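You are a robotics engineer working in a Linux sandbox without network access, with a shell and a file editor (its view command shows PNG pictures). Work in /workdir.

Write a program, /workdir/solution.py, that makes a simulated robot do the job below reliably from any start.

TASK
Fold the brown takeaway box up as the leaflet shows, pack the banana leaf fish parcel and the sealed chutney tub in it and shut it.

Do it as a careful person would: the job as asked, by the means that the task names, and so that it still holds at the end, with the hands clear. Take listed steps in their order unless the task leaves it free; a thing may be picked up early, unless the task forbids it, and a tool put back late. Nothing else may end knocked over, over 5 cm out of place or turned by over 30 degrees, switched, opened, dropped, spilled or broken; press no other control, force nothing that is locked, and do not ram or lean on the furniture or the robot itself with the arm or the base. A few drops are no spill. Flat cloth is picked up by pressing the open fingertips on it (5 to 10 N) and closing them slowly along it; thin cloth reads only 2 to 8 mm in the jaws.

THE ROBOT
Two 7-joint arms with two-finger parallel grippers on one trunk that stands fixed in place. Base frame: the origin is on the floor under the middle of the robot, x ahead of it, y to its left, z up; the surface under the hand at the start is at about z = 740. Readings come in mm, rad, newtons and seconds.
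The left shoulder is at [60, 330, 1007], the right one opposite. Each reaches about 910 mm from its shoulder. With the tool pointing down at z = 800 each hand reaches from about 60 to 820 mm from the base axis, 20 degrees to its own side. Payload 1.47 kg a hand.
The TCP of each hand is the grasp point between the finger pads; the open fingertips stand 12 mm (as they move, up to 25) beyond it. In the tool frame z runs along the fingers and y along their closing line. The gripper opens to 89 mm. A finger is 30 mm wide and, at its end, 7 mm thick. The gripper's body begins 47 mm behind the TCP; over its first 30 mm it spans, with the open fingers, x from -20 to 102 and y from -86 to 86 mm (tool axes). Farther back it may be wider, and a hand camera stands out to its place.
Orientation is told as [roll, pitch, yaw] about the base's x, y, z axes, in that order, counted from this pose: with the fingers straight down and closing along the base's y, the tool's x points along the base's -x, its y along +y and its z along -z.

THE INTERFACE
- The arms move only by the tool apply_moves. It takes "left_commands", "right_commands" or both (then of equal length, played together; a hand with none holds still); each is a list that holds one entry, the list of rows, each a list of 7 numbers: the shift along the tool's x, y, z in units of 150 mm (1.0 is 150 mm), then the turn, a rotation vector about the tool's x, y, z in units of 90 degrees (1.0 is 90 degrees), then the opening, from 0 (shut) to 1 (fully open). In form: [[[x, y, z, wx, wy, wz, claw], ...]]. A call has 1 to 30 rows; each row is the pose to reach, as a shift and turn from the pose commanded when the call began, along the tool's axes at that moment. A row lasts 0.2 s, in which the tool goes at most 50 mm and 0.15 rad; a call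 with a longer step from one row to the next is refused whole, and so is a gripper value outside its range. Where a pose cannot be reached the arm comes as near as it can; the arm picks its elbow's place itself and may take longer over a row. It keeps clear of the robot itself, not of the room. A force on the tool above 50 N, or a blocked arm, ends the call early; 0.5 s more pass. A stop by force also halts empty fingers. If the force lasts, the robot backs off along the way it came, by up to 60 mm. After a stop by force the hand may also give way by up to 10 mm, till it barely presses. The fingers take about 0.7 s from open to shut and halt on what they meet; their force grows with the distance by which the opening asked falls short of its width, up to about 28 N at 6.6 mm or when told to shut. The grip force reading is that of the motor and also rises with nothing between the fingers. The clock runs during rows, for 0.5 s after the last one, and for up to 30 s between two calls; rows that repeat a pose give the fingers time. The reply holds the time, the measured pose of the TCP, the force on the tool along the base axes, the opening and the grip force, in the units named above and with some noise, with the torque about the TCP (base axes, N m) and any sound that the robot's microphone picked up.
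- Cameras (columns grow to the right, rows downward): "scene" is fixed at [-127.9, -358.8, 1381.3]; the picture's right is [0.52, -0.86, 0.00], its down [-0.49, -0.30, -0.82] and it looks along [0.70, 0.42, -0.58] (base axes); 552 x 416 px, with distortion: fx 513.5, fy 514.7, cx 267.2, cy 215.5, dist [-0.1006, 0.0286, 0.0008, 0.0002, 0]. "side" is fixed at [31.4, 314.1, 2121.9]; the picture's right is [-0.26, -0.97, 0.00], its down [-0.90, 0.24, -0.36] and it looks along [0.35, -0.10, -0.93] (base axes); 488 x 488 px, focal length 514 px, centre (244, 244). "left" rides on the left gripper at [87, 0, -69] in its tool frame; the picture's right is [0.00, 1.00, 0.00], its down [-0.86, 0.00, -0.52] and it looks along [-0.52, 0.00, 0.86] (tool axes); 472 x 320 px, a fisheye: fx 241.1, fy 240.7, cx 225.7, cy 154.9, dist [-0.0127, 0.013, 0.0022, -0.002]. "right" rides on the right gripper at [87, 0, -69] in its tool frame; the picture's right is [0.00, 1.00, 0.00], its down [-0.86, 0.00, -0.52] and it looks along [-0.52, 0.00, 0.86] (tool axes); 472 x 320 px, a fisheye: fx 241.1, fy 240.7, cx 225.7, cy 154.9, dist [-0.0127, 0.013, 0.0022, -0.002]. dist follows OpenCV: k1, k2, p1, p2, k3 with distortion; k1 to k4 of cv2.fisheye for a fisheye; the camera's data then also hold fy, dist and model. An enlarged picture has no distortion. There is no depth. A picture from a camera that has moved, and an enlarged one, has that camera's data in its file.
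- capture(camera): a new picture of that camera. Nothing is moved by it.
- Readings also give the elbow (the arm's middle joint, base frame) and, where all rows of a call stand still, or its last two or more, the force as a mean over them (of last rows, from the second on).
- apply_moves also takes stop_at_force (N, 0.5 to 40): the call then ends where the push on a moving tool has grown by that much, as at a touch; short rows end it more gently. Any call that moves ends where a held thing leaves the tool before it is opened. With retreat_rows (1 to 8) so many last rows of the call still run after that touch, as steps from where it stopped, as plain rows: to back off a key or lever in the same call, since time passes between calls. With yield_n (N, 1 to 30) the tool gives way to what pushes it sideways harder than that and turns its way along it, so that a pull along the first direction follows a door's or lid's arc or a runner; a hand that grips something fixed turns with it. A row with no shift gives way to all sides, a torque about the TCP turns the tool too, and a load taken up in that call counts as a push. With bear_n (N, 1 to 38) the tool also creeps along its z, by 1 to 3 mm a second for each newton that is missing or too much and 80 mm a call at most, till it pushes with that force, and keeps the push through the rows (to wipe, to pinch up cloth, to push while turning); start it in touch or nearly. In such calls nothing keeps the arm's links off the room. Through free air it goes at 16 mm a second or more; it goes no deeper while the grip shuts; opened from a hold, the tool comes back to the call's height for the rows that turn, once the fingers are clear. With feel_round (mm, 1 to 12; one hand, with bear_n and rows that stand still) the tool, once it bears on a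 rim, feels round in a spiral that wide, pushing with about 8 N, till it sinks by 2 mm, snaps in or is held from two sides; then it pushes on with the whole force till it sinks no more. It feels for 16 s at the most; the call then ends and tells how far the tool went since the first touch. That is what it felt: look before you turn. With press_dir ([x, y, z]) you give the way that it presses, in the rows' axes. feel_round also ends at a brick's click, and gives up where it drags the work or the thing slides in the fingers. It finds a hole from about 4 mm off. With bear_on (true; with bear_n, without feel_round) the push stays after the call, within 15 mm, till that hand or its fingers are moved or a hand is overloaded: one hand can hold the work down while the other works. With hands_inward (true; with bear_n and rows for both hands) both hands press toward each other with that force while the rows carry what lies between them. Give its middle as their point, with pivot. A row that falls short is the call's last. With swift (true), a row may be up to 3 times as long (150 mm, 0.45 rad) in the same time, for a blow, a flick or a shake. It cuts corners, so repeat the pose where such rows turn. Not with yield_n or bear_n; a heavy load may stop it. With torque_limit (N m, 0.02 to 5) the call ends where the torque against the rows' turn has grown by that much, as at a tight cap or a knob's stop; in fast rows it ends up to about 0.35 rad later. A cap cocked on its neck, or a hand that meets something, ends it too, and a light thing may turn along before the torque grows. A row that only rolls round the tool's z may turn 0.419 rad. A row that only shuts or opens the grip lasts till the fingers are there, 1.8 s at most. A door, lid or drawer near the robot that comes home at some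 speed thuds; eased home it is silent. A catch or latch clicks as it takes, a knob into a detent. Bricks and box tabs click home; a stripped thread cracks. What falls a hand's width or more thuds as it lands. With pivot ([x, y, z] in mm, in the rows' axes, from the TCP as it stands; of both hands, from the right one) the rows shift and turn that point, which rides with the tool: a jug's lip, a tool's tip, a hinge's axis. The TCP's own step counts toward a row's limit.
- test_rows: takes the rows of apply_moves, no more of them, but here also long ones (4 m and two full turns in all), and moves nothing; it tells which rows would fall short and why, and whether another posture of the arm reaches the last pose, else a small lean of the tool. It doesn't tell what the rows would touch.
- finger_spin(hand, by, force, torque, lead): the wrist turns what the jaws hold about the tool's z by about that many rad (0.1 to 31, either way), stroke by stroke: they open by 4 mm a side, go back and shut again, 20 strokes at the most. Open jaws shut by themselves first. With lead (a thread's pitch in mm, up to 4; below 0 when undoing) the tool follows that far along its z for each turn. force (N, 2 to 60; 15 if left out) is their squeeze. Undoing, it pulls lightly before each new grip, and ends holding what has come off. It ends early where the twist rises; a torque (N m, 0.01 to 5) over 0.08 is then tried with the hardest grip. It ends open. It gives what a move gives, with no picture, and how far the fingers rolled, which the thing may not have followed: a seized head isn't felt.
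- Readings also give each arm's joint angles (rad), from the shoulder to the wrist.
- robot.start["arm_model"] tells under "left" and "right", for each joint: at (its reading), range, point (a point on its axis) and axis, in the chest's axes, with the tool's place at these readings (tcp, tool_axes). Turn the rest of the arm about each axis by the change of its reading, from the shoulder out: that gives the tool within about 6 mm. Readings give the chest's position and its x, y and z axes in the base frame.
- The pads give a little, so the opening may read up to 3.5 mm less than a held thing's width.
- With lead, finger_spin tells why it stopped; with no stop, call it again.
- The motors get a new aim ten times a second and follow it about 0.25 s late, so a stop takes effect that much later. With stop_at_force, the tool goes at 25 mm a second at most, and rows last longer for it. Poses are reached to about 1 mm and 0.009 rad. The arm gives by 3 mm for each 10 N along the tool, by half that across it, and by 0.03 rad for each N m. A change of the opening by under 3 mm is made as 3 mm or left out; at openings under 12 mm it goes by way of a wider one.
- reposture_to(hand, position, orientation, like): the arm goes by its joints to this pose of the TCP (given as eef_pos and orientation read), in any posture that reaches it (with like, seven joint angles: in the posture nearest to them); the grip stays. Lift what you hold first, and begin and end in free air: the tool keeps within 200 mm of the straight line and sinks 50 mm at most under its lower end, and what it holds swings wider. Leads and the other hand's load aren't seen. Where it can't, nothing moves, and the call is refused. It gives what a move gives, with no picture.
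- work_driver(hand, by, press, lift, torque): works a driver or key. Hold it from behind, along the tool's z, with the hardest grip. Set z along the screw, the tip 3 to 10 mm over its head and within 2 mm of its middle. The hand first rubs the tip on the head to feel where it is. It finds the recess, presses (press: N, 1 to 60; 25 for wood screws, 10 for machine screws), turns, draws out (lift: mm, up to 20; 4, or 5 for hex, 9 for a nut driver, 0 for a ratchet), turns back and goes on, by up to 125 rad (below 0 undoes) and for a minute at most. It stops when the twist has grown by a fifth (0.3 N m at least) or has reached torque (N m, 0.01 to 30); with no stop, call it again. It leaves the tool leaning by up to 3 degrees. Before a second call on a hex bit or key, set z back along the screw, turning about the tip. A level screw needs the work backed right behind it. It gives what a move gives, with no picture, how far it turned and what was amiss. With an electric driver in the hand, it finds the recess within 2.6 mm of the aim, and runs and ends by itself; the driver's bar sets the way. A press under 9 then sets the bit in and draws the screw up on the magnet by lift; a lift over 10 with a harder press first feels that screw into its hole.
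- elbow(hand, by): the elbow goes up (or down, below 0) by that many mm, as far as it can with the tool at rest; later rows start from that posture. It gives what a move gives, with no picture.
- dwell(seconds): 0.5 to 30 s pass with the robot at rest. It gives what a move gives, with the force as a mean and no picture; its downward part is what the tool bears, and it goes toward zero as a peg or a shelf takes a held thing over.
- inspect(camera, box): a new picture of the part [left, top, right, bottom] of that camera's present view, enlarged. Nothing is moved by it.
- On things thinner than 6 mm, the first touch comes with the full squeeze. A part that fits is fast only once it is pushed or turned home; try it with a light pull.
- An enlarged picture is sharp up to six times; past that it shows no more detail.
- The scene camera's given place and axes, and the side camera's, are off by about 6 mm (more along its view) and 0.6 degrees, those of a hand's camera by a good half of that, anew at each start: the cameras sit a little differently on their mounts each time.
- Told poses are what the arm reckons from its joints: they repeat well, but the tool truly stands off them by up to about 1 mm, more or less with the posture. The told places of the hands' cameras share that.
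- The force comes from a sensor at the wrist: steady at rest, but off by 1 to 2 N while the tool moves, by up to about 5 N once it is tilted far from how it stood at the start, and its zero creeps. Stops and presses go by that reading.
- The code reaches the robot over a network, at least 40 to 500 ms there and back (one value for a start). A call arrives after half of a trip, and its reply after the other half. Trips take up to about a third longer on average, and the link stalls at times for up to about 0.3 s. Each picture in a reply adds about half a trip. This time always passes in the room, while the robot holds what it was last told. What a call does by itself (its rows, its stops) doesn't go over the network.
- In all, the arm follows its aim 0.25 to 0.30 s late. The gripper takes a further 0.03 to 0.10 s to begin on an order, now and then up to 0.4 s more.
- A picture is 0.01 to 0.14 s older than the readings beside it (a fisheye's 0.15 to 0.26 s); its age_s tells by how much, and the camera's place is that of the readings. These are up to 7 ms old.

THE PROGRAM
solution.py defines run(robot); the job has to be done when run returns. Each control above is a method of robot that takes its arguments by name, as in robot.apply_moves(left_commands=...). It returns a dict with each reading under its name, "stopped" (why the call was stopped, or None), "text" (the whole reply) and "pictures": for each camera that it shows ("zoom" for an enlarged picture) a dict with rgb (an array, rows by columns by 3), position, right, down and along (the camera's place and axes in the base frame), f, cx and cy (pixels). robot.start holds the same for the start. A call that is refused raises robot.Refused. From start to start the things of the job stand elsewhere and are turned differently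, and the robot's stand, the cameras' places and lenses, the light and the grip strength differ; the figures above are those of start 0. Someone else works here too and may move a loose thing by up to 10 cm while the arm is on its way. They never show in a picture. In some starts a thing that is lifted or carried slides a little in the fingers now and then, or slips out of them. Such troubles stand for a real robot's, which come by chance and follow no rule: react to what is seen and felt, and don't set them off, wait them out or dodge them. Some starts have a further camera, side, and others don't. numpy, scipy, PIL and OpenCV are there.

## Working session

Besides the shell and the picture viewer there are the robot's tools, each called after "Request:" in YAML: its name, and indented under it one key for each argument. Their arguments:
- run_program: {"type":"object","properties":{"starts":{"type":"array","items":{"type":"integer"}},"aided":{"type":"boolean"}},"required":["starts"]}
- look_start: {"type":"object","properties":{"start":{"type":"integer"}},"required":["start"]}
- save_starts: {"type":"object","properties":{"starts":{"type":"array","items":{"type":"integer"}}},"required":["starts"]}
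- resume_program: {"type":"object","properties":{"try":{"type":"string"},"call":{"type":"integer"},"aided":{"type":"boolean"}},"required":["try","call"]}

Start 0 reads:
time: 0.0
left_eef_pos: [427.6, 177.0, 1043.8]
left_orientation: [0.0, 0.0, 0.002]
left_ft_force: [0.0, 0.0, 0.0]
left_wrist_torque: [0.0, 0.0, 0.0]
left_width: 88.8
left_grip_force: 0.2
left_joint angles: [0.688, -0.283, -0.257, 2.101, -0.073, 1.316, -2.681]
left_elbow: [42.9, 360.9, 1302.9]
right_eef_pos: [458.6, -190.5, 981.8]
right_orientation: [0.0, -0.001, 0.001]
right_ft_force: [0.0, 0.0, 0.0]
right_wrist_torque: [0.0, 0.0, 0.0]
right_width: 88.8
right_grip_force: 0.1
right_joint angles: [1.782, -0.634, -1.203, 2.14, -0.609, 1.312, -2.307]
right_elbow: [141.1, -474.0, 1253.9]
chest position: [-0.0, 0.1, 1007.0]
chest axes: [[1.0, 0.0004, 0.0], [-0.0004, 1.0, 0.0], [0.0, 0.0, 1.0]]
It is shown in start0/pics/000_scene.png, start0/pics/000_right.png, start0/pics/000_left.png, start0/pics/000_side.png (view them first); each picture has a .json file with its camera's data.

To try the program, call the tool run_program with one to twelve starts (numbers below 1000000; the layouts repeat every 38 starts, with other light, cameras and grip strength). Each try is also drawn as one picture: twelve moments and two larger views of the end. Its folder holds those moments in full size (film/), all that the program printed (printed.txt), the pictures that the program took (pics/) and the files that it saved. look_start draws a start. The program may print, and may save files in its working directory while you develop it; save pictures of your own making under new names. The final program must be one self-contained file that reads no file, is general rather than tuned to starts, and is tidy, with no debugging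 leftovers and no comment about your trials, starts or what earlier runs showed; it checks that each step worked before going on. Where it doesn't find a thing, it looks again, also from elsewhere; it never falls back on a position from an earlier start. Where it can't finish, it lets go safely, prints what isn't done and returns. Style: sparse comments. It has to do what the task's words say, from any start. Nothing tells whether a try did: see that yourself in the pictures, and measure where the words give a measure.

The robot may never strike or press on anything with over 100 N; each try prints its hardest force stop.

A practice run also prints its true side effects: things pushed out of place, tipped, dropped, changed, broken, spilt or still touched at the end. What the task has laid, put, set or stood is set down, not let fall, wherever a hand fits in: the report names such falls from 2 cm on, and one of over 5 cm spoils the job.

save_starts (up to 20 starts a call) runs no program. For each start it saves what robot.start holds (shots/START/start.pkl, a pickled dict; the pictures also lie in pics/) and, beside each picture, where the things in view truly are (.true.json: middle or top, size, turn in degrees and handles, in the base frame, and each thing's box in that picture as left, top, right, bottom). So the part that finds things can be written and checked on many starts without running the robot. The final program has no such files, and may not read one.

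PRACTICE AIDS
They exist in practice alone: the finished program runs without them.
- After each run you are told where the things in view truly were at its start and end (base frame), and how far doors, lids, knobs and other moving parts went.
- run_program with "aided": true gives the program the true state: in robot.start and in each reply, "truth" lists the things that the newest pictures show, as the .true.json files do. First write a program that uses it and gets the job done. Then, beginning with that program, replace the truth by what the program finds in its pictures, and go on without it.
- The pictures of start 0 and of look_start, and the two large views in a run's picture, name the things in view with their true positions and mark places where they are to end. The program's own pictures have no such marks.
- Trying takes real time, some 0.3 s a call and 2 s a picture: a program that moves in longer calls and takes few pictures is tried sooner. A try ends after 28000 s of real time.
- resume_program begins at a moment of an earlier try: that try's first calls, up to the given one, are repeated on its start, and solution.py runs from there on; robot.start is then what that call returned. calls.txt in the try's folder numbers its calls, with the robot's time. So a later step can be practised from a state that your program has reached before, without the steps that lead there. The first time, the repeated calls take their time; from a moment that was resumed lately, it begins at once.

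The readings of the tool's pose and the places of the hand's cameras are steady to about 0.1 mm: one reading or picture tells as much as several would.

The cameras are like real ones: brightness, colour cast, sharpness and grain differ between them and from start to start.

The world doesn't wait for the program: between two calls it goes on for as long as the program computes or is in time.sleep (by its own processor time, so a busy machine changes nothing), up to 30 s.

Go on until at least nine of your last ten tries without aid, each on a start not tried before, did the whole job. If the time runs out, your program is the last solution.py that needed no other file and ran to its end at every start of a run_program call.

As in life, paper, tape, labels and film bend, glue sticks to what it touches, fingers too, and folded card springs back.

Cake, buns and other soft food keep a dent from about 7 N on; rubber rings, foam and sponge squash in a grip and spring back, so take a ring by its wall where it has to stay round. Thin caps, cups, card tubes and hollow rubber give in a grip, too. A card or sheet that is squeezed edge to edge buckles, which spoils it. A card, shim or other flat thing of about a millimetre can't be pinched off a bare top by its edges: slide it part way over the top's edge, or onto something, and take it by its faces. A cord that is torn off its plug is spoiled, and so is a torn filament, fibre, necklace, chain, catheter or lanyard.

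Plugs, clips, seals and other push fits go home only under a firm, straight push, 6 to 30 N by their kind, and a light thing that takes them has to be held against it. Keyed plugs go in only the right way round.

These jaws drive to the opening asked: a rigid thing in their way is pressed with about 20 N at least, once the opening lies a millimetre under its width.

```bash
cd /workdir; ls -laR . | head -60; cat start0/pics/*.json; nproc; free -g; python3 -V
```

```text
.:
total 16
drwxr-xr-x  4 agent agent 4096 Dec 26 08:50 .
drwxr-xr-x 22 root  root  4096 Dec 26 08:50 ..
drwxr-xr-x  2 agent agent 4096 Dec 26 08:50 pics
drwxr-xr-x  3 agent agent 4096 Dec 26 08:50 start0

./pics:
total 8
drwxr-xr-x 2 agent agent 4096 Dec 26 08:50 .
drwxr-xr-x 4 agent agent 4096 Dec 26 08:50 ..

./start0:
total 12
drwxr-xr-x 3 agent agent 4096 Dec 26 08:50 .
drwxr-xr-x 4 agent agent 4096 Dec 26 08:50 ..
drwxr-xr-x 2 agent agent 4096 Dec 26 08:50 pics

./start0/pics:
total 1148
drwxr-xr-x 2 agent agent   4096 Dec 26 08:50 .
drwxr-xr-x 3 agent agent   4096 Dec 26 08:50 ..
-rw-r--r-- 1 agent agent    266 Jan  1  1970 000_left.json
-rw-r--r-- 1 agent agent 229414 Jan  1  1970 000_left.png
-rw-r--r-- 1 agent agent    271 Jan  1  1970 000_right.json
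-rw-r--r-- 1 agent agent 254424 Jan  1  1970 000_right.png
-rw-r--r-- 1 agent agent    275 Jan  1  1970 000_scene.json
-rw-r--r-- 1 agent agent 300290 Jan  1  1970 000_scene.png
-rw-r--r-- 1 agent agent    195 Jan  1  1970 000_side.json
-rw-r--r-- 1 agent agent 352407 Jan  1  1970 000_side.png
{"position": [341.1, 176.8, 1112.4], "right": [-0.0008, 1.0, -0.0006], "down": [0.856, 0.0011, 0.517], "along": [0.517, -0.0001, -0.856], "f": 241.1, "cx": 225.7, "cy": 154.9, "fy": 240.7, "dist": [-0.0127, 0.013, 0.0022, -0.002], "model": "fisheye", "age_s": 0.188}{"position": [372.1, -190.4, 1051.3], "right": [-0.0006, 1.0, -0.0014], "down": [0.8555, 0.0013, 0.5178], "along": [0.5178, -0.0009, -0.8555], "f": 241.1, "cx": 225.7, "cy": 154.9, "fy": 240.7, "dist": [-0.0127, 0.013, 0.0022, -0.002], "model": "fisheye", "age_s": 0.177}{"position": [-127.9, -358.8, 1381.3], "right": [0.5161, -0.8565, 0.0], "down": [-0.4942, -0.2978, -0.8167], "along": [0.6995, 0.4215, -0.577], "f": 513.5, "cx": 267.2, "cy": 215.5, "fy": 514.7, "dist": [-0.1006, 0.0286, 0.0008, 0.0002, 0], "model": "radial", "age_s": 0.028}{"position": [31.4, 314.1, 2121.9], "right": [-0.2609, -0.9654, 0.0], "down": [-0.8989, 0.2429, -0.3646], "along": [0.352, -0.0951, -0.9312], "f": 513.9, "cx": 244.0, "cy": 244.0, "age_s": 0.041}2
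               total        used        free      shared  buff/cache   available
Mem:               3           0           3           0           0           3
Swap:              0           0           0
Python 3.13.15
```

View /workdir/start0/pics/000_scene.png

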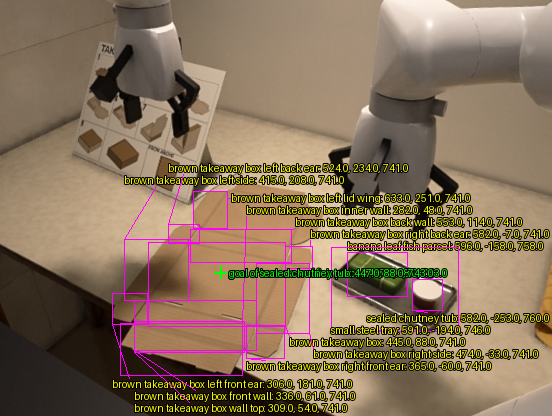

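View /workdir/start0/pics/000_side.png

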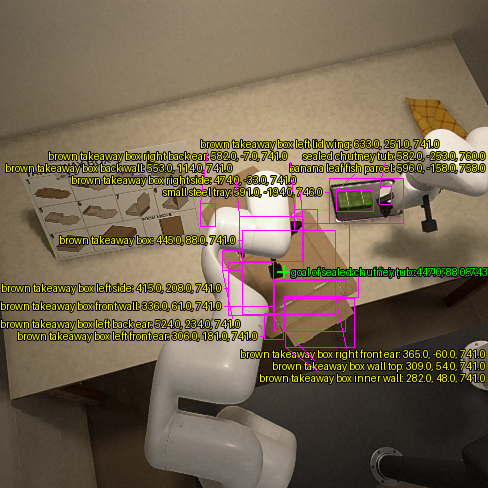

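View /workdir/start0/pics/000_left.png

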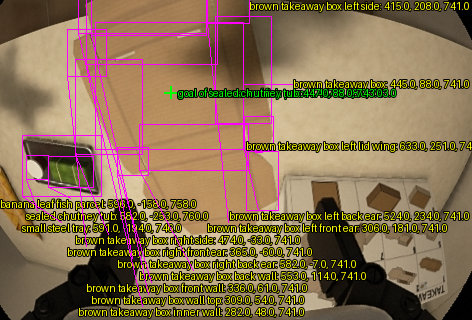

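View /workdir/start0/pics/000_right.png

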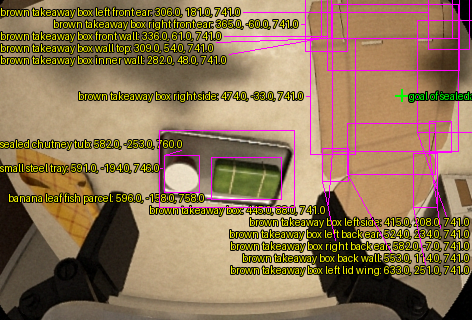

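Request:
save_starts:
  starts: [0,1,2,3,4,5,6,7,8,9,10,11,12,13,14,15,16,17,18,19]

```text
shots/0: start.pkl, pics/000_scene.true.json, pics/000_right.true.json, pics/000_left.true.json, pics/000_side.true.json
shots/1: start.pkl, pics/000_scene.true.json, pics/000_right.true.json, pics/000_left.true.json, pics/000_side.true.json
shots/2: start.pkl, pics/000_scene.true.json, pics/000_right.true.json, pics/000_left.true.json, pics/000_side.true.json
shots/3: start.pkl, pics/000_scene.true.json, pics/000_right.true.json, pics/000_left.true.json, pics/000_side.true.json
shots/4: start.pkl, pics/000_scene.true.json, pics/000_right.true.json, pics/000_left.true.json, pics/000_side.true.json
shots/5: start.pkl, pics/000_scene.true.json, pics/000_right.true.json, pics/000_left.true.json, pics/000_side.true.json
shots/6: start.pkl, pics/000_scene.true.json, pics/000_right.true.json, pics/000_left.true.json, pics/000_side.true.json
shots/7: start.pkl, pics/000_scene.true.json, pics/000_right.true.json, pics/000_left.true.json, pics/000_side.true.json
shots/8: start.pkl, pics/000_scene.true.json, pics/000_right.true.json, pics/000_left.true.json, pics/000_side.true.json
shots/9: start.pkl, pics/000_scene.true.json, pics/000_right.true.json, pics/000_left.true.json, pics/000_side.true.json
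shots/10: start.pkl, pics/000_scene.true.json, pics/000_right.true.json, pics/000_left.true.json, pics/000_side.true.json
shots/11: start.pkl, pics/000_scene.true.json, pics/000_right.true.json, pics/000_left.true.json, pics/000_side.true.json
shots/12: start.pkl, pics/000_scene.true.json, pics/000_right.true.json, pics/000_left.true.json, pics/000_side.true.json
shots/13: start.pkl, pics/000_scene.true.json, pics/000_right.true.json, pics/000_left.true.json, pics/000_side.true.json
shots/14: start.pkl, pics/000_scene.true.json, pics/000_right.true.json, pics/000_left.true.json, pics/000_side.true.json
shots/15: start.pkl, pics/000_scene.true.json, pics/000_right.true.json, pics/000_left.true.json, pics/000_side.true.json
shots/16: start.pkl, pics/000_scene.true.json, pics/000_right.true.json, pics/000_left.true.json, pics/000_side.true.json
shots/17: start.pkl, pics/000_scene.true.json, pics/000_right.true.json, pics/000_left.true.json, pics/000_side.true.json
shots/18: start.pkl, pics/000_scene.true.json, pics/000_right.true.json, pics/000_left.true.json, pics/000_side.true.json
shots/19: start.pkl, pics/000_scene.true.json, pics/000_right.true.json, pics/000_left.true.json, pics/000_side.true.json
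```

Request:
save_starts:
  starts: [20,21,22,23,24,25,26,27,28,29,30,31,32,33,34,35,36,37]

```text
shots/20: start.pkl, pics/000_scene.true.json, pics/000_right.true.json, pics/000_left.true.json, pics/000_side.true.json
shots/21: start.pkl, pics/000_scene.true.json, pics/000_right.true.json, pics/000_left.true.json, pics/000_side.true.json
shots/22: start.pkl, pics/000_scene.true.json, pics/000_right.true.json, pics/000_left.true.json, pics/000_side.true.json
shots/23: start.pkl, pics/000_scene.true.json, pics/000_right.true.json, pics/000_left.true.json, pics/000_side.true.json
shots/24: start.pkl, pics/000_scene.true.json, pics/000_right.true.json, pics/000_left.true.json, pics/000_side.true.json
shots/25: start.pkl, pics/000_scene.true.json, pics/000_right.true.json, pics/000_left.true.json, pics/000_side.true.json
shots/26: start.pkl, pics/000_scene.true.json, pics/000_right.true.json, pics/000_left.true.json, pics/000_side.true.json
shots/27: start.pkl, pics/000_scene.true.json, pics/000_right.true.json, pics/000_left.true.json, pics/000_side.true.json
shots/28: start.pkl, pics/000_scene.true.json, pics/000_right.true.json, pics/000_left.true.json, pics/000_side.true.json
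shots/29: start.pkl, pics/000_scene.true.json, pics/000_right.true.json, pics/000_left.true.json, pics/000_side.true.json
shots/30: start.pkl, pics/000_scene.true.json, pics/000_right.true.json, pics/000_left.true.json, pics/000_side.true.json
shots/31: start.pkl, pics/000_scene.true.json, pics/000_right.true.json, pics/000_left.true.json, pics/000_side.true.json
shots/32: start.pkl, pics/000_scene.true.json, pics/000_right.true.json, pics/000_left.true.json, pics/000_side.true.json
shots/33: start.pkl, pics/000_scene.true.json, pics/000_right.true.json, pics/000_left.true.json, pics/000_side.true.json
shots/34: start.pkl, pics/000_scene.true.json, pics/000_right.true.json, pics/000_left.true.json, pics/000_side.true.json
shots/35: start.pkl, pics/000_scene.true.json, pics/000_right.true.json, pics/000_left.true.json, pics/000_side.true.json
shots/36: start.pkl, pics/000_scene.true.json, pics/000_right.true.json, pics/000_left.true.json, pics/000_side.true.json
shots/37: start.pkl, pics/000_scene.true.json, pics/000_right.true.json, pics/000_left.true.json, pics/000_side.true.json
```

```bash
cd /workdir; ls shots/0 shots/0/pics; python3 -c "
import json,pickle
for c in ['scene','left','side','right']:
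    d=json.load(open(f'shots/0/pics/000_{c}.true.json'))
    print(c)
    if c=='scene':
        for t in (d if isinstance(d,list) else d.items()): print('  ',t)
    else: print([t['name'] if isinstance(t,dict) else t for t in d])
s=pickle.load(open('shots/0/start.pkl','rb'))
for k,v in s.items():
    if k=='pictures': print({c:{kk:(vv if kk!='rgb' else vv.shape) for kk,vv in p.items()} for c,p in v.items()})
    else: print(k,repr(v))
"; pip list 2>/dev/null
```

```text
shots/0:
pics
start.pkl

shots/0/pics:
000_left.json
000_left.png
000_left.true.json
000_right.json
000_right.png
000_right.true.json
000_scene.json
000_scene.png
000_scene.true.json
000_side.json
000_side.png
000_side.true.json
scene
   ('time_s', 0.0)
   ('things', [{'name': 'brown takeaway box', 'centre': [445.0, 88.0, 741.0], 'size': [198.0, 173.0, 3.0], 'yaw': -76.0, 'tilt': 0, 'foot_top_z': [740.0, 743.0], 'box': [148, 242, 285, 326]}, {'name': 'banana leaf fish parcel', 'centre': [596.0, -158.0, 758.0], 'size': [52.0, 100.0, 28.0], 'yaw': -8.0, 'tilt': 0, 'foot_top_z': [744.0, 772.0], 'box': [347, 252, 407, 296]}, {'name': 'brown takeaway box inside', 'top': [447.0, 88.0, 743.0], 'size': [171.0, 136.0], 'yaw': -76.0}, {'name': 'sealed chutney tub', 'centre': [582.0, -253.0, 760.0], 'size': [51.0, 51.0, 32.0], 'yaw': -8.0, 'tilt': 0, 'foot_top_z': [744.0, 776.0], 'box': [412, 279, 442, 310]}, {'name': 'small steel tray', 'centre': [591.0, -194.0, 746.0], 'size': [125.0, 200.0, 13.0], 'yaw': -8.0, 'tilt': 0, 'foot_top_z': [740.0, 753.0], 'box': [331, 247, 458, 331]}, {'name': 'brown takeaway box right side', 'centre': [474.0, -33.0, 741.0], 'moves': 'turns', 'axis': [-0.97, -0.24, 0.0], 'pivot': [468.0, -9.0, 741.0], 'now': 0.0, 'shut_open': [90.0, 0.0], 'box': [256, 263, 309, 333]}, {'name': 'brown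 takeaway box right front ear', 'centre': [365.0, -60.0, 741.0], 'handles': [[342.0, -61.0, 741.0]], 'moves': 'turns', 'axis': [-0.24, 0.97, 0.0], 'pivot': [394.0, -53.0, 741.0], 'now': -0.0, 'shut_open': [90.0, 0.0], 'box': [246, 325, 284, 358]}, {'name': 'brown takeaway box left side', 'centre': [415.0, 208.0, 741.0], 'moves': 'turns', 'axis': [0.97, 0.24, 0.0], 'pivot': [421.0, 184.0, 741.0], 'now': 0.0, 'shut_open': [90.0, 0.0], 'box': [124, 239, 188, 300]}, {'name': 'brown takeaway box left back ear', 'centre': [524.0, 234.0, 741.0], 'handles': [[547.0, 230.0, 741.0]], 'moves': 'turns', 'axis': [0.24, -0.97, 0.0], 'pivot': [496.0, 228.0, 741.0], 'now': 0.0, 'shut_open': [90.0, 0.0], 'box': [168, 224, 199, 243]}, {'name': 'brown takeaway box left front ear', 'centre': [306.0, 181.0, 741.0], 'handles': [[287.0, 166.0, 741.0]], 'moves': 'turns', 'axis': [-0.24, 0.97, 0.0], 'pivot': [335.0, 189.0, 741.0], 'now': -0.0, 'shut_open': [90.0, 0.0], 'box': [112, 293, 147, 324]}, {'name': 'brown takeaway box right back ear', 'centre': [582.0, -7.0, 741.0], 'handles': [[602.0, 3.0, 741.0]], 'moves': 'turns', 'axis': [0.24, -0.97, 0.0], 'pivot': [555.0, -14.0, 741.0], 'now': 0.0, 'shut_open': [90.0, 0.0], 'box': [285, 246, 312, 268]}, {'name': 'brown takeaway box back wall', 'centre': [553.0, 114.0, 741.0], 'moves': 'turns', 'axis': [0.24, -0.97, 0.0], 'pivot': [529.0, 108.0, 741.0], 'now': -0.0, 'shut_open': [90.0, 0.0], 'box': [190, 229, 291, 262]}, {'name': 'brown takeaway box front wall', 'centre': [336.0, 61.0, 741.0], 'moves': 'turns', 'axis': [-0.24, 0.97, 0.0], 'pivot': [361.0, 67.0, 741.0], 'now': -0.0, 'shut_open': [90.0, 0.0], 'box': [134, 300, 256, 350]}, {'name': 'brown takeaway box wall top', 'centre': [309.0, 54.0, 741.0], 'moves': 'turns', 'axis': [-0.24, 0.97, 0.0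], 'pivot': [312.0, 55.0, 741.0], 'now': -0.0, 'shut_open': [90.0, 0.0], 'box': [134, 321, 244, 352]}, {'name': 'brown takeaway box inner wall', 'centre': [282.0, 48.0, 741.0], 'handles': [[265.0, 44.0, 741.0]], 'moves': 'turns', 'axis': [-0.24, 0.97, 0.0], 'pivot': [306.0, 54.0, 741.0], 'now': -0.0, 'shut_open': [90.0, 0.0], 'box': [120, 323, 242, 375]}, {'name': 'brown takeaway box left lid wing', 'centre': [633.0, 251.0, 741.0], 'handles': [[641.0, 268.0, 741.0]], 'moves': 'turns', 'axis': [0.97, 0.24, 0.0], 'pivot': [635.0, 231.0, 741.0], 'now': 0.0, 'shut_open': [90.0, 0.0], 'box': [193, 191, 227, 228]}])
left
['time_s', 'things']
side
['time_s', 'things']
right
['time_s', 'things']
stopped None
text 'time: 0.0\nleft_eef_pos: [427.6, 177.0, 1043.8]\nleft_orientation: [0.0, 0.0, 0.002]\nleft_ft_force: [0.0, 0.0, 0.0]\nleft_wrist_torque: [0.0, 0.0, 0.0]\nleft_width: 88.8\nleft_grip_force: 0.2\nleft_joint angles: [0.688, -0.283, -0.257, 2.101, -0.073, 1.316, -2.681]\nleft_elbow: [42.9, 360.9, 1302.9]\nright_eef_pos: [458.6, -190.5, 981.8]\nright_orientation: [0.0, -0.001, 0.001]\nright_ft_force: [0.0, 0.0, 0.0]\nright_wrist_torque: [0.0, 0.0, 0.0]\nright_width: 88.8\nright_grip_force: 0.1\nright_joint angles: [1.782, -0.634, -1.203, 2.14, -0.609, 1.312, -2.307]\nright_elbow: [141.1, -474.0, 1253.9]\nchest position: [-0.0, 0.1, 1007.0]\nchest axes: [[1.0, 0.0004, 0.0], [-0.0004, 1.0, 0.0], [0.0, 0.0, 1.0]]'
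time 0.0
left_eef_pos [427.6, 177.0, 1043.8]
left_orientation [0.0, 0.0, 0.002]
left_ft_force [0.0, 0.0, 0.0]
left_wrist_torque [0.0, 0.0, 0.0]
left_width 88.8
left_grip_force 0.2
left_joint angles [0.688, -0.283, -0.257, 2.101, -0.073, 1.316, -2.681]
left_elbow [42.9, 360.9, 1302.9]
right_eef_pos [458.6, -190.5, 981.8]
right_orientation [0.0, -0.001, 0.001]
right_ft_force [0.0, 0.0, 0.0]
right_wrist_torque [0.0, 0.0, 0.0]
right_width 88.8
right_grip_force 0.1
right_joint angles [1.782, -0.634, -1.203, 2.14, -0.609, 1.312, -2.307]
right_elbow [141.1, -474.0, 1253.9]
chest position [-0.0, 0.1, 1007.0]
chest axes [[1.0, 0.0004, 0.0], [-0.0004, 1.0, 0.0], [0.0, 0.0, 1.0]]
{'scene': {'position': array([-127.9, -358.8, 1381.3]), 'right': array([ 0.5161, -0.8565,  0.    ]), 'down': array([-0.4942, -0.2978, -0.8167]), 'along': array([ 0.6995,  0.4215, -0.577 ]), 'f': 513.5, 'cx': 267.2, 'cy': 215.5, 'fy': 514.7, 'dist': array([-0.1006,  0.0286,  0.0008,  0.0002,  0.    ]), 'model': 'radial', 'age_s': 0.028, 'rgb': (416, 552, 3)}, 'right': {'position': array([ 372.1, -190.4, 1051.3]), 'right': array([-6.0e-04,  1.0e+00, -1.4e-03]), 'down': array([0.8555, 0.0013, 0.5178]), 'along': array([ 0.5178, -0.0009, -0.8555]), 'f': 241.1, 'cx': 225.7, 'cy': 154.9, 'fy': 240.7, 'dist': array([-0.0127,  0.013 ,  0.0022, -0.002 ]), 'model': 'fisheye', 'age_s': 0.177, 'rgb': (320, 472, 3)}, 'left': {'position': array([ 341.1,  176.8, 1112.4]), 'right': array([-8.e-04,  1.e+00, -6.e-04]), 'down': array([0.856 , 0.0011, 0.517 ]), 'along': array([ 5.17e-01, -1.00e-04, -8.56e-01]), 'f': 241.1, 'cx': 225.7, 'cy': 154.9, 'fy': 240.7, 'dist': array([-0.0127,  0.013 ,  0.0022, -0.002 ]), 'model': 'fisheye', 'age_s': 0.188, 'rgb': (320, 472, 3)}, 'side': {'position': array([  31.4,  314.1, 2121.9]), 'right':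 array([-0.2609, -0.9654,  0.    ]), 'down': array([-0.8989,  0.2429, -0.3646]), 'along': array([ 0.352 , -0.0951, -0.9312]), 'f': 513.9, 'cx': 244.0, 'cy': 244.0, 'age_s': 0.041, 'rgb': (488, 488, 3)}}
arm_model {'left': {'at': [0.68801, -0.28344, -0.25587, 2.1019, -0.07348, 1.31545, -2.68048], 'range': [[-3.05433, 3.05433], [-2.02458, 2.05949], [-3.05433, 3.05433], [-0.05236, 3.15905], [-3.05433, 3.05433], [-1.65806, 3.10669], [-3.05433, 3.05433]], 'point': [[60.0, 330.0, 0.0], [60.0, 330.0, 0.0], [-3.3, 382.0, 281.3], [42.8, 361.3, 295.5], [359.7, 210.5, 283.7], [359.7, 210.5, 283.7], [427.8, 176.7, 186.6]], 'axis': [[0.0, 0.0, -1.0], [0.635, 0.7725, 0.0], [0.216, -0.1776, -0.9601], [0.4266, 0.9017, -0.0708], [-0.8667, 0.4299, 0.253], [0.4444, 0.8958, 0.0003], [0.0002, -0.0004, 1.0]], 'slides': [False, False, False, False, False, False, False], 'tcp': [427.7, 176.8, 36.8], 'tool_axes': [[-1.0, -0.0006, 0.0002], [-0.0006, 1.0, 0.0004], [-0.0002, 0.0004, -1.0]]}, 'right': {'at': [1.78268, -0.63373, -1.20218, 2.14012, -0.60912, 1.31284, -2.30767], 'range': [[-3.05433, 3.05433], [-2.02458, 2.05949], [-3.05433, 3.05433], [-0.05236, 3.15905], [-3.05433, 3.05433], [-1.65806, 3.10669], [-3.05433, 3.05433]], 'point': [[60.0, -330.0, 0.0], [60.0, -330.0, 0.0], [96.5, -499.6, 236.1], [141.2, -474.4, 247.3], [407.3, -246.8, 221.6], [407.3, -246.8, 221.6], [458.5, -190.6, 124.6]], 'axis': [[0.0, 0.0, 1.0], [-0.9777, -0.2102, 0.0], [0.1245, -0.579, 0.8058], [-0.5103, 0.6591, 0.5524], [0.6496, 0.7164, -0.2547], [-0.741, 0.6716, -0.0009], [0.001, -0.0003, -1.0]], 'slides': [False, False, False, False, False, False, False], 'tcp': [458.6, -190.6, -25.2], 'tool_axes': [[-1.0, -0.0005, -0.001], [-0.0005, 1.0, -0.0003], [0.001, -0.0003, -1.0]]}}
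```

```bash
cd /workdir; python3 -c "
import json,pickle
import numpy as np
from PIL import Image
for s in range(38):
    T={}
    for c in ['scene','left','side','right']:
        try: d=json.load(open(f'shots/{s}/pics/000_{c}.true.json'))
        except: continue
        for t in d['things']: T.setdefault(t['name'],t)
    st=pickle.load(open(f'shots/{s}/start.pkl','rb'))
    b=T.get('brown takeaway box')
    print(s,list(st['pictures']),b['centre'],b['size'],b['yaw'],[ (n[:6],t['centre'],t['size'],t['yaw']) for n,t in T.items() if not n.startswith('brown')], st['chest position'])
    if s==0:
        for n,t in T.items(): print('    ',t)
ims=[Image.open(f'shots/{s}/pics/000_scene.png') for s in range(38)]
print([i.size for i in ims])
for k in range(0,38,12):
    M=Image.new('RGB',(4*500,3*375))
    for j,i in enumerate(ims[k:k+12]): M.paste(i.resize((500,375)),((j%4)*500,(j//4)*375))
    M.save(f'pics/m{k}.png')
"; python3 -c "import cv2,scipy,numpy;print(cv2.__version__,scipy.__version__,numpy.__version__)"; python3 -c "import matplotlib"; python3 -c "import mujoco"; which gcc g++
```

```text
0 ['scene', 'right', 'left', 'side'] [445.0, 88.0, 741.0] [198.0, 173.0, 3.0] -76.0 [('banana', [596.0, -158.0, 758.0], [52.0, 100.0, 28.0], -8.0), ('sealed', [582.0, -253.0, 760.0], [51.0, 51.0, 32.0], -8.0), ('small ', [591.0, -194.0, 746.0], [125.0, 200.0, 13.0], -8.0)] [-0.0, 0.1, 1007.0]
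     {'name': 'brown takeaway box', 'centre': [445.0, 88.0, 741.0], 'size': [198.0, 173.0, 3.0], 'yaw': -76.0, 'tilt': 0, 'foot_top_z': [740.0, 743.0], 'box': [148, 242, 285, 326]}
     {'name': 'banana leaf fish parcel', 'centre': [596.0, -158.0, 758.0], 'size': [52.0, 100.0, 28.0], 'yaw': -8.0, 'tilt': 0, 'foot_top_z': [744.0, 772.0], 'box': [347, 252, 407, 296]}
     {'name': 'brown takeaway box inside', 'top': [447.0, 88.0, 743.0], 'size': [171.0, 136.0], 'yaw': -76.0}
     {'name': 'sealed chutney tub', 'centre': [582.0, -253.0, 760.0], 'size': [51.0, 51.0, 32.0], 'yaw': -8.0, 'tilt': 0, 'foot_top_z': [744.0, 776.0], 'box': [412, 279, 442, 310]}
     {'name': 'small steel tray', 'centre': [591.0, -194.0, 746.0], 'size': [125.0, 200.0, 13.0], 'yaw': -8.0, 'tilt': 0, 'foot_top_z': [740.0, 753.0], 'box': [331, 247, 458, 331]}
     {'name': 'brown takeaway box right side', 'centre': [474.0, -33.0, 741.0], 'moves': 'turns', 'axis': [-0.97, -0.24, 0.0], 'pivot': [468.0, -9.0, 741.0], 'now': 0.0, 'shut_open': [90.0, 0.0], 'box': [256, 263, 309, 333]}
     {'name': 'brown takeaway box right front ear', 'centre': [365.0, -60.0, 741.0], 'handles': [[342.0, -61.0, 741.0]], 'moves': 'turns', 'axis': [-0.24, 0.97, 0.0], 'pivot': [394.0, -53.0, 741.0], 'now': -0.0, 'shut_open': [90.0, 0.0], 'box': [246, 325, 284, 358]}
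     {'name': 'brown takeaway box left side', 'centre': [415.0, 208.0, 741.0], 'moves': 'turns', 'axis': [0.97, 0.24, 0.0], 'pivot': [421.0, 184.0, 741.0], 'now': 0.0, 'shut_open': [90.0, 0.0], 'box': [124, 239, 188, 300]}
     {'name': 'brown takeaway box left back ear', 'centre': [524.0, 234.0, 741.0], 'handles': [[547.0, 230.0, 741.0]], 'moves': 'turns', 'axis': [0.24, -0.97, 0.0], 'pivot': [496.0, 228.0, 741.0], 'now': 0.0, 'shut_open': [90.0, 0.0], 'box': [168, 224, 199, 243]}
     {'name': 'brown takeaway box left front ear', 'centre': [306.0, 181.0, 741.0], 'handles': [[287.0, 166.0, 741.0]], 'moves': 'turns', 'axis': [-0.24, 0.97, 0.0], 'pivot': [335.0, 189.0, 741.0], 'now': -0.0, 'shut_open': [90.0, 0.0], 'box': [112, 293, 147, 324]}
     {'name': 'brown takeaway box right back ear', 'centre': [582.0, -7.0, 741.0], 'handles': [[602.0, 3.0, 741.0]], 'moves': 'turns', 'axis': [0.24, -0.97, 0.0], 'pivot': [555.0, -14.0, 741.0], 'now': 0.0, 'shut_open': [90.0, 0.0], 'box': [285, 246, 312, 268]}
     {'name': 'brown takeaway box back wall', 'centre': [553.0, 114.0, 741.0], 'moves': 'turns', 'axis': [0.24, -0.97, 0.0], 'pivot': [529.0, 108.0, 741.0], 'now': -0.0, 'shut_open': [90.0, 0.0], 'box': [190, 229, 291, 262]}
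     {'name': 'brown takeaway box front wall', 'centre': [336.0, 61.0, 741.0], 'moves': 'turns', 'axis': [-0.24, 0.97, 0.0], 'pivot': [361.0, 67.0, 741.0], 'now': -0.0, 'shut_open': [90.0, 0.0], 'box': [134, 300, 256, 350]}
     {'name': 'brown takeaway box wall top', 'centre': [309.0, 54.0, 741.0], 'moves': 'turns', 'axis': [-0.24, 0.97, 0.0], 'pivot': [312.0, 55.0, 741.0], 'now': -0.0, 'shut_open': [90.0, 0.0], 'box': [134, 321, 244, 352]}
     {'name': 'brown takeaway box inner wall', 'centre': [282.0, 48.0, 741.0], 'handles': [[265.0, 44.0, 741.0]], 'moves': 'turns', 'axis': [-0.24, 0.97, 0.0], 'pivot': [306.0, 54.0, 741.0], 'now': -0.0, 'shut_open': [90.0, 0.0], 'box': [120, 323, 242, 375]}
     {'name': 'brown takeaway box left lid wing', 'centre': [633.0, 251.0, 741.0], 'handles': [[641.0, 268.0, 741.0]], 'moves': 'turns', 'axis': [0.97, 0.24, 0.0], 'pivot': [635.0, 231.0, 741.0], 'now': 0.0, 'shut_open': [90.0, 0.0], 'box': [193, 191, 227, 228]}
4.12.0 1.16.1 2.3.5Traceback (most recent call last):
  File "<string>", line 13, in <module>
    print(s,list(st['pictures']),b['centre'],b['size'],b['yaw'],[ (n[:6],t['centre'],t['size'],t['yaw']) for n,t in T.items() if not n.startswith('brown')], st['chest position'])
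                                                                                     ~^^^^^^^^
KeyError: 'size'
Traceback (most recent call last):
  File "<string>", line 1, in <module>
    import matplotlib
ModuleNotFoundError: No module named 'matplotlib'
which: no gcc in (/usr/local/sbin:/usr/local/bin:/usr/sbin:/usr/bin:/sbin:/bin)
which: no g++ in (/usr/local/sbin:/usr/local/bin:/usr/sbin:/usr/bin:/sbin:/bin)
```

View /workdir/pics/m0.png

```text
The path /workdir/pics/m0.png does not exist. Please provide a valid path.
```

```bash
cd /workdir; python3 -c "
import json,pickle
import numpy as np
from PIL import Image
for s in range(38):
    T={}
    for c in ['scene','left','side','right']:
        try: d=json.load(open(f'shots/{s}/pics/000_{c}.true.json'))
        except: continue
        for t in d['things']: T.setdefault(t['name'],t)
    st=pickle.load(open(f'shots/{s}/start.pkl','rb'))
    b=T.get('brown takeaway box')
    print(s,len(st['pictures']),b['centre'],b['size'],b['yaw'],[ (n[:6],t.get('centre'),t.get('size'),t.get('yaw')) for n,t in T.items() if not n.startswith('brown')], st['chest position'])
ims=[Image.open(f'shots/{s}/pics/000_scene.png') for s in range(38)]
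print([i.size for i in ims])
for k in range(0,38,12):
    M=Image.new('RGB',(4*500,3*375))
    for j,i in enumerate(ims[k:k+12]): M.paste(i.resize((500,375)),((j%4)*500,(j//4)*375))
    M.save(f'pics/m{k}.png')
"
```

```text
0 4 [445.0, 88.0, 741.0] [198.0, 173.0, 3.0] -76.0 [('banana', [596.0, -158.0, 758.0], [52.0, 100.0, 28.0], -8.0), ('sealed', [582.0, -253.0, 760.0], [51.0, 51.0, 32.0], -8.0), ('small ', [591.0, -194.0, 746.0], [125.0, 200.0, 13.0], -8.0)] [-0.0, 0.1, 1007.0]
1 4 [475.0, 178.0, 741.0] [198.0, 173.0, 3.0] -89.0 [('banana', [357.0, -147.0, 758.0], [52.0, 100.0, 28.0], 82.0), ('sealed', [452.0, -161.0, 760.0], [51.0, 51.0, 32.0], 82.0), ('small ', [392.0, -152.0, 746.0], [125.0, 200.0, 13.0], 82.0), ('yellow', [611.0, -409.0, 746.0], None, None)] [-0.1, -0.2, 1007.0]
2 4 [463.0, 3.0, 741.0] [198.0, 173.0, 3.0] -123.0 [('banana', [495.0, -282.0, 758.0], [52.0, 100.0, 28.0], 59.0), ('sealed', [576.0, -332.0, 760.0], [51.0, 51.0, 32.0], 59.0), ('small ', [525.0, -301.0, 746.0], [125.0, 200.0, 13.0], 59.0)] [0.1, 0.0, 1007.0]
3 4 [420.0, 37.0, 741.0] [198.0, 173.0, 3.0] -82.0 [('banana', [495.0, -230.0, 758.0], [52.0, 100.0, 28.0], 73.0), ('sealed', [587.0, -258.0, 760.0], [51.0, 51.0, 32.0], 73.0), ('small ', [529.0, -241.0, 746.0], [125.0, 200.0, 13.0], 73.0)] [-0.0, 0.3, 1006.8]
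4 4 [430.0, 62.0, 741.0] [198.0, 173.0, 3.0] -98.0 [('banana', [394.0, -151.0, 758.0], [52.0, 100.0, 28.0], -10.0), ('sealed', [377.0, -246.0, 760.0], [51.0, 51.0, 32.0], -10.0), ('small ', [388.0, -187.0, 746.0], [125.0, 200.0, 13.0], -10.0)] [0.1, 0.0, 1007.0]
5 4 [488.0, 107.0, 741.0] [198.0, 173.0, 3.0] -96.0 [('banana', [517.0, -146.0, 758.0], [52.0, 100.0, 28.0], 40.0), ('sealed', [579.0, -220.0, 760.0], [51.0, 51.0, 32.0], 40.0), ('small ', [540.0, -174.0, 746.0], [125.0, 200.0, 13.0], 40.0)] [-0.1, 0.2, 1007.1]
6 4 [490.0, 29.0, 741.0] [198.0, 173.0, 3.0] 14.0 [('banana', [453.0, -285.0, 758.0], [52.0, 100.0, 28.0], -37.0), ('sealed', [396.0, -362.0, 760.0], [51.0, 51.0, 32.0], -37.0), ('small ', [432.0, -314.0, 746.0], [125.0, 200.0, 13.0], -37.0), ('yellow', [661.0, -559.0, 746.0], None, None)] [-0.1, -0.1, 1006.9]
7 4 [446.0, 189.0, 741.0] [198.0, 173.0, 3.0] -92.0 [('banana', [540.0, -58.0, 758.0], [52.0, 100.0, 28.0], -11.0), ('sealed', [523.0, -152.0, 760.0], [51.0, 51.0, 32.0], -11.0), ('small ', [534.0, -93.0, 746.0], [125.0, 200.0, 13.0], -11.0)] [-0.1, -0.0, 1007.1]
8 4 [470.0, 100.0, 741.0] [198.0, 173.0, 3.0] -83.0 [('banana', [434.0, -153.0, 758.0], [52.0, 100.0, 28.0], 65.0), ('sealed', [521.0, -193.0, 760.0], [51.0, 51.0, 32.0], 65.0), ('small ', [466.0, -168.0, 746.0], [125.0, 200.0, 13.0], 65.0)] [-0.0, 0.0, 1006.9]
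9 4 [529.0, 219.0, 741.0] [198.0, 173.0, 3.0] -123.0 [('banana', [551.0, -130.0, 758.0], [52.0, 100.0, 28.0], 92.0), ('sealed', [647.0, -126.0, 760.0], [51.0, 51.0, 32.0], 92.0), ('small ', [587.0, -129.0, 746.0], [125.0, 200.0, 13.0], 92.0)] [0.0, -0.1, 1007.1]
10 4 [454.0, 45.0, 741.0] [198.0, 173.0, 3.0] -92.0 [('banana', [356.0, -236.0, 758.0], [52.0, 100.0, 28.0], 108.0), ('sealed', [447.0, -207.0, 760.0], [51.0, 51.0, 32.0], 108.0), ('small ', [390.0, -225.0, 746.0], [125.0, 200.0, 13.0], 108.0)] [0.0, -0.1, 1007.0]
11 4 [502.0, 128.0, 741.0] [198.0, 173.0, 3.0] -74.0 [('banana', [554.0, -200.0, 758.0], [52.0, 100.0, 28.0], 179.0), ('sealed', [556.0, -104.0, 760.0], [51.0, 51.0, 32.0], 179.0), ('small ', [555.0, -164.0, 746.0], [125.0, 200.0, 13.0], 179.0), ('yellow', [661.0, -409.0, 746.0], None, None)] [-0.0, -0.1, 1007.1]
12 4 [499.0, 127.0, 741.0] [198.0, 173.0, 3.0] -100.0 [('banana', [597.0, -154.0, 758.0], [52.0, 100.0, 28.0], 7.0), ('sealed', [609.0, -250.0, 760.0], [51.0, 51.0, 32.0], 7.0), ('small ', [602.0, -190.0, 746.0], [125.0, 200.0, 13.0], 7.0)] [0.1, -0.0, 1007.1]
13 4 [505.0, 126.0, 741.0] [198.0, 173.0, 3.0] -70.0 [('banana', [510.0, -113.0, 758.0], [52.0, 100.0, 28.0], 88.0), ('sealed', [606.0, -116.0, 760.0], [51.0, 51.0, 32.0], 88.0), ('yellow', [761.0, -460.0, 746.0], None, None)] [-0.0, -0.1, 1007.0]
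14 4 [547.0, 146.0, 741.0] [198.0, 173.0, 3.0] -82.0 [('banana', [546.0, -148.0, 758.0], [52.0, 100.0, 28.0], -21.0), ('sealed', [512.0, -238.0, 760.0], [51.0, 51.0, 32.0], -21.0), ('small ', [534.0, -182.0, 746.0], [125.0, 200.0, 13.0], -21.0)] [0.1, -0.1, 1007.0]
15 4 [458.0, 126.0, 741.0] [198.0, 173.0, 3.0] 33.0 [('banana', [515.0, -230.0, 758.0], [52.0, 100.0, 28.0], 11.0), ('sealed', [535.0, -324.0, 760.0], [51.0, 51.0, 32.0], 11.0), ('small ', [523.0, -266.0, 746.0], [125.0, 200.0, 13.0], 11.0)] [-0.0, -0.0, 1006.9]
16 4 [446.0, 277.0, 741.0] [198.0, 173.0, 3.0] -104.0 [('banana', [470.0, -90.0, 758.0], [52.0, 100.0, 28.0], -38.0), ('sealed', [411.0, -165.0, 760.0], [51.0, 51.0, 32.0], -38.0), ('small ', [448.0, -118.0, 746.0], [125.0, 200.0, 13.0], -38.0)] [0.1, 0.1, 1007.1]
17 4 [516.0, -3.0, 741.0] [198.0, 173.0, 3.0] -100.0 [('banana', [460.0, -263.0, 758.0], [52.0, 100.0, 28.0], 24.0), ('sealed', [499.0, -351.0, 760.0], [51.0, 51.0, 32.0], 24.0), ('small ', [475.0, -296.0, 746.0], [125.0, 200.0, 13.0], 24.0)] [-0.1, 0.1, 1006.9]
18 4 [405.0, 171.0, 741.0] [198.0, 173.0, 3.0] -62.0 [('banana', [542.0, -97.0, 758.0], [52.0, 100.0, 28.0], -13.0), ('sealed', [520.0, -191.0, 760.0], [51.0, 51.0, 32.0], -13.0), ('small ', [533.0, -132.0, 746.0], [125.0, 200.0, 13.0], -13.0)] [-0.2, -0.1, 1006.9]
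19 4 [532.0, 176.0, 741.0] [198.0, 173.0, 3.0] -132.0 [('banana', [497.0, -127.0, 758.0], [52.0, 100.0, 28.0], -83.0), ('sealed', [402.0, -140.0, 760.0], [51.0, 51.0, 32.0], -83.0), ('small ', [461.0, -132.0, 746.0], [125.0, 200.0, 13.0], -83.0)] [-0.2, -0.0, 1007.2]
20 4 [478.0, 181.0, 741.0] [198.0, 173.0, 3.0] -11.0 [('banana', [408.0, -108.0, 758.0], [52.0, 100.0, 28.0], 19.0), ('sealed', [440.0, -199.0, 760.0], [51.0, 51.0, 32.0], 19.0), ('small ', [420.0, -142.0, 746.0], [125.0, 200.0, 13.0], 19.0)] [-0.1, 0.0, 1007.0]
21 4 [509.0, 209.0, 741.0] [198.0, 173.0, 3.0] -114.0 [('banana', [518.0, -126.0, 758.0], [52.0, 100.0, 28.0], 15.0), ('sealed', [543.0, -219.0, 760.0], [51.0, 51.0, 32.0], 15.0)] [0.1, 0.2, 1007.1]
22 4 [522.0, 165.0, 741.0] [198.0, 173.0, 3.0] -87.0 [('banana', [359.0, -66.0, 758.0], [52.0, 100.0, 28.0], 22.0), ('sealed', [395.0, -155.0, 760.0], [51.0, 51.0, 32.0], 22.0), ('small ', [372.0, -100.0, 746.0], [125.0, 200.0, 13.0], 22.0)] [-0.1, 0.1, 1006.9]
23 4 [466.0, -9.0, 741.0] [198.0, 173.0, 3.0] -87.0 [('banana', [488.0, -283.0, 758.0], [52.0, 100.0, 28.0], 25.0), ('sealed', [528.0, -370.0, 760.0], [51.0, 51.0, 32.0], 25.0), ('small ', [503.0, -316.0, 746.0], [125.0, 200.0, 13.0], 25.0)] [0.0, 0.0, 1006.9]
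24 4 [460.0, 185.0, 741.0] [198.0, 173.0, 3.0] -97.0 [('banana', [430.0, -136.0, 758.0], [52.0, 100.0, 28.0], 147.0), ('sealed', [482.0, -55.0, 760.0], [51.0, 51.0, 32.0], 147.0), ('small ', [450.0, -105.0, 746.0], [125.0, 200.0, 13.0], 147.0)] [-0.1, -0.2, 1007.0]
25 4 [411.0, 28.0, 741.0] [198.0, 173.0, 3.0] -85.0 [('banana', [346.0, -302.0, 758.0], [52.0, 100.0, 28.0], 146.0), ('sealed', [400.0, -223.0, 760.0], [51.0, 51.0, 32.0], 146.0), ('small ', [366.0, -272.0, 746.0], [125.0, 200.0, 13.0], 146.0)] [-0.1, -0.1, 1007.1]
26 4 [358.0, 113.0, 741.0] [198.0, 173.0, 3.0] -91.0 [('banana', [484.0, -251.0, 758.0], [52.0, 100.0, 28.0], -147.0), ('sealed', [432.0, -171.0, 760.0], [51.0, 51.0, 32.0], -147.0), ('yellow', [611.0, -510.0, 746.0], None, None), ('small ', [465.0, -221.0, 746.0], [125.0, 200.0, 13.0], -147.0)] [-0.1, -0.0, 1007.1]
27 4 [500.0, 82.0, 741.0] [198.0, 173.0, 3.0] -100.0 [('banana', [586.0, -229.0, 758.0], [52.0, 100.0, 28.0], 5.0), ('sealed', [594.0, -325.0, 760.0], [51.0, 51.0, 32.0], 5.0)] [-0.1, 0.0, 1006.9]
28 4 [394.0, 131.0, 741.0] [198.0, 173.0, 3.0] -92.0 [('banana', [328.0, -192.0, 758.0], [52.0, 100.0, 28.0], 137.0), ('sealed', [393.0, -122.0, 760.0], [51.0, 51.0, 32.0], 137.0), ('small ', [352.0, -166.0, 746.0], [125.0, 200.0, 13.0], 137.0)] [0.1, 0.1, 1006.9]
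29 4 [540.0, 143.0, 741.0] [198.0, 173.0, 3.0] -127.0 [('banana', [526.0, -130.0, 758.0], [52.0, 100.0, 28.0], -23.0), ('sealed', [488.0, -218.0, 760.0], [51.0, 51.0, 32.0], -23.0), ('small ', [512.0, -163.0, 746.0], [125.0, 200.0, 13.0], -23.0)] [0.2, -0.1, 1007.1]
30 4 [500.0, 201.0, 741.0] [198.0, 173.0, 3.0] -111.0 [('banana', [412.0, -98.0, 758.0], [52.0, 100.0, 28.0], 122.0), ('sealed', [493.0, -48.0, 760.0], [51.0, 51.0, 32.0], 122.0), ('small ', [442.0, -79.0, 746.0], [125.0, 200.0, 13.0], 122.0)] [0.0, 0.0, 1007.0]
31 4 [469.0, 96.0, 741.0] [198.0, 173.0, 3.0] -94.0 [('banana', [418.0, -178.0, 758.0], [52.0, 100.0, 28.0], 65.0), ('sealed', [505.0, -218.0, 760.0], [51.0, 51.0, 32.0], 65.0), ('small ', [451.0, -193.0, 746.0], [125.0, 200.0, 13.0], 65.0)] [0.1, 0.0, 1007.0]
32 4 [486.0, 147.0, 741.0] [198.0, 173.0, 3.0] -124.0 [('banana', [409.0, -207.0, 758.0], [52.0, 100.0, 28.0], -170.0), ('sealed', [393.0, -113.0, 760.0], [51.0, 51.0, 32.0], -170.0), ('small ', [403.0, -172.0, 746.0], [125.0, 200.0, 13.0], -170.0)] [0.1, -0.1, 1007.0]
33 4 [509.0, 191.0, 741.0] [198.0, 173.0, 3.0] -67.0 [('banana', [468.0, -90.0, 758.0], [52.0, 100.0, 28.0], 42.0), ('sealed', [532.0, -161.0, 760.0], [51.0, 51.0, 32.0], 42.0), ('small ', [492.0, -117.0, 746.0], [125.0, 200.0, 13.0], 42.0), ('yellow', [661.0, -360.0, 746.0], None, None)] [-0.2, 0.0, 1007.0]
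34 4 [491.0, 210.0, 741.0] [198.0, 173.0, 3.0] -105.0 [('banana', [493.0, -121.0, 758.0], [52.0, 100.0, 28.0], -46.0), ('sealed', [425.0, -188.0, 760.0], [51.0, 51.0, 32.0], -46.0), ('small ', [468.0, -146.0, 746.0], [125.0, 200.0, 13.0], -46.0)] [0.1, 0.0, 1007.0]
35 4 [518.0, 197.0, 741.0] [198.0, 173.0, 3.0] -136.0 [('banana', [471.0, -124.0, 758.0], [52.0, 100.0, 28.0], -69.0), ('sealed', [381.0, -158.0, 760.0], [51.0, 51.0, 32.0], -69.0), ('small ', [437.0, -137.0, 746.0], [125.0, 200.0, 13.0], -69.0)] [-0.1, 0.2, 1006.8]
36 4 [366.0, 66.0, 741.0] [198.0, 173.0, 3.0] -89.0 [('banana', [380.0, -231.0, 758.0], [52.0, 100.0, 28.0], 41.0), ('sealed', [443.0, -304.0, 760.0], [51.0, 51.0, 32.0], 41.0), ('small ', [403.0, -258.0, 746.0], [125.0, 200.0, 13.0], 41.0)] [-0.1, -0.1, 1006.8]
37 4 [476.0, 155.0, 741.0] [198.0, 173.0, 3.0] -106.0 [('banana', [595.0, -138.0, 758.0], [52.0, 100.0, 28.0], -101.0), ('sealed', [501.0, -119.0, 760.0], [51.0, 51.0, 32.0], -101.0), ('small ', [559.0, -131.0, 746.0], [125.0, 200.0, 13.0], -101.0), ('yellow', [661.0, -409.0, 746.0], None, None)] [0.0, 0.1, 1007.1]
[(552, 416), (552, 416), (552, 416), (552, 416), (552, 416), (552, 416), (552, 416), (552, 416), (552, 416), (552, 416), (552, 416), (552, 416), (552, 416), (552, 416), (552, 416), (552, 416), (552, 416), (552, 416), (552, 416), (552, 416), (552, 416), (552, 416), (552, 416), (552, 416), (552, 416), (552, 416), (552, 416), (552, 416), (552, 416), (552, 416), (552, 416), (552, 416), (552, 416), (552, 416), (552, 416), (552, 416), (552, 416), (552, 416)]
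```

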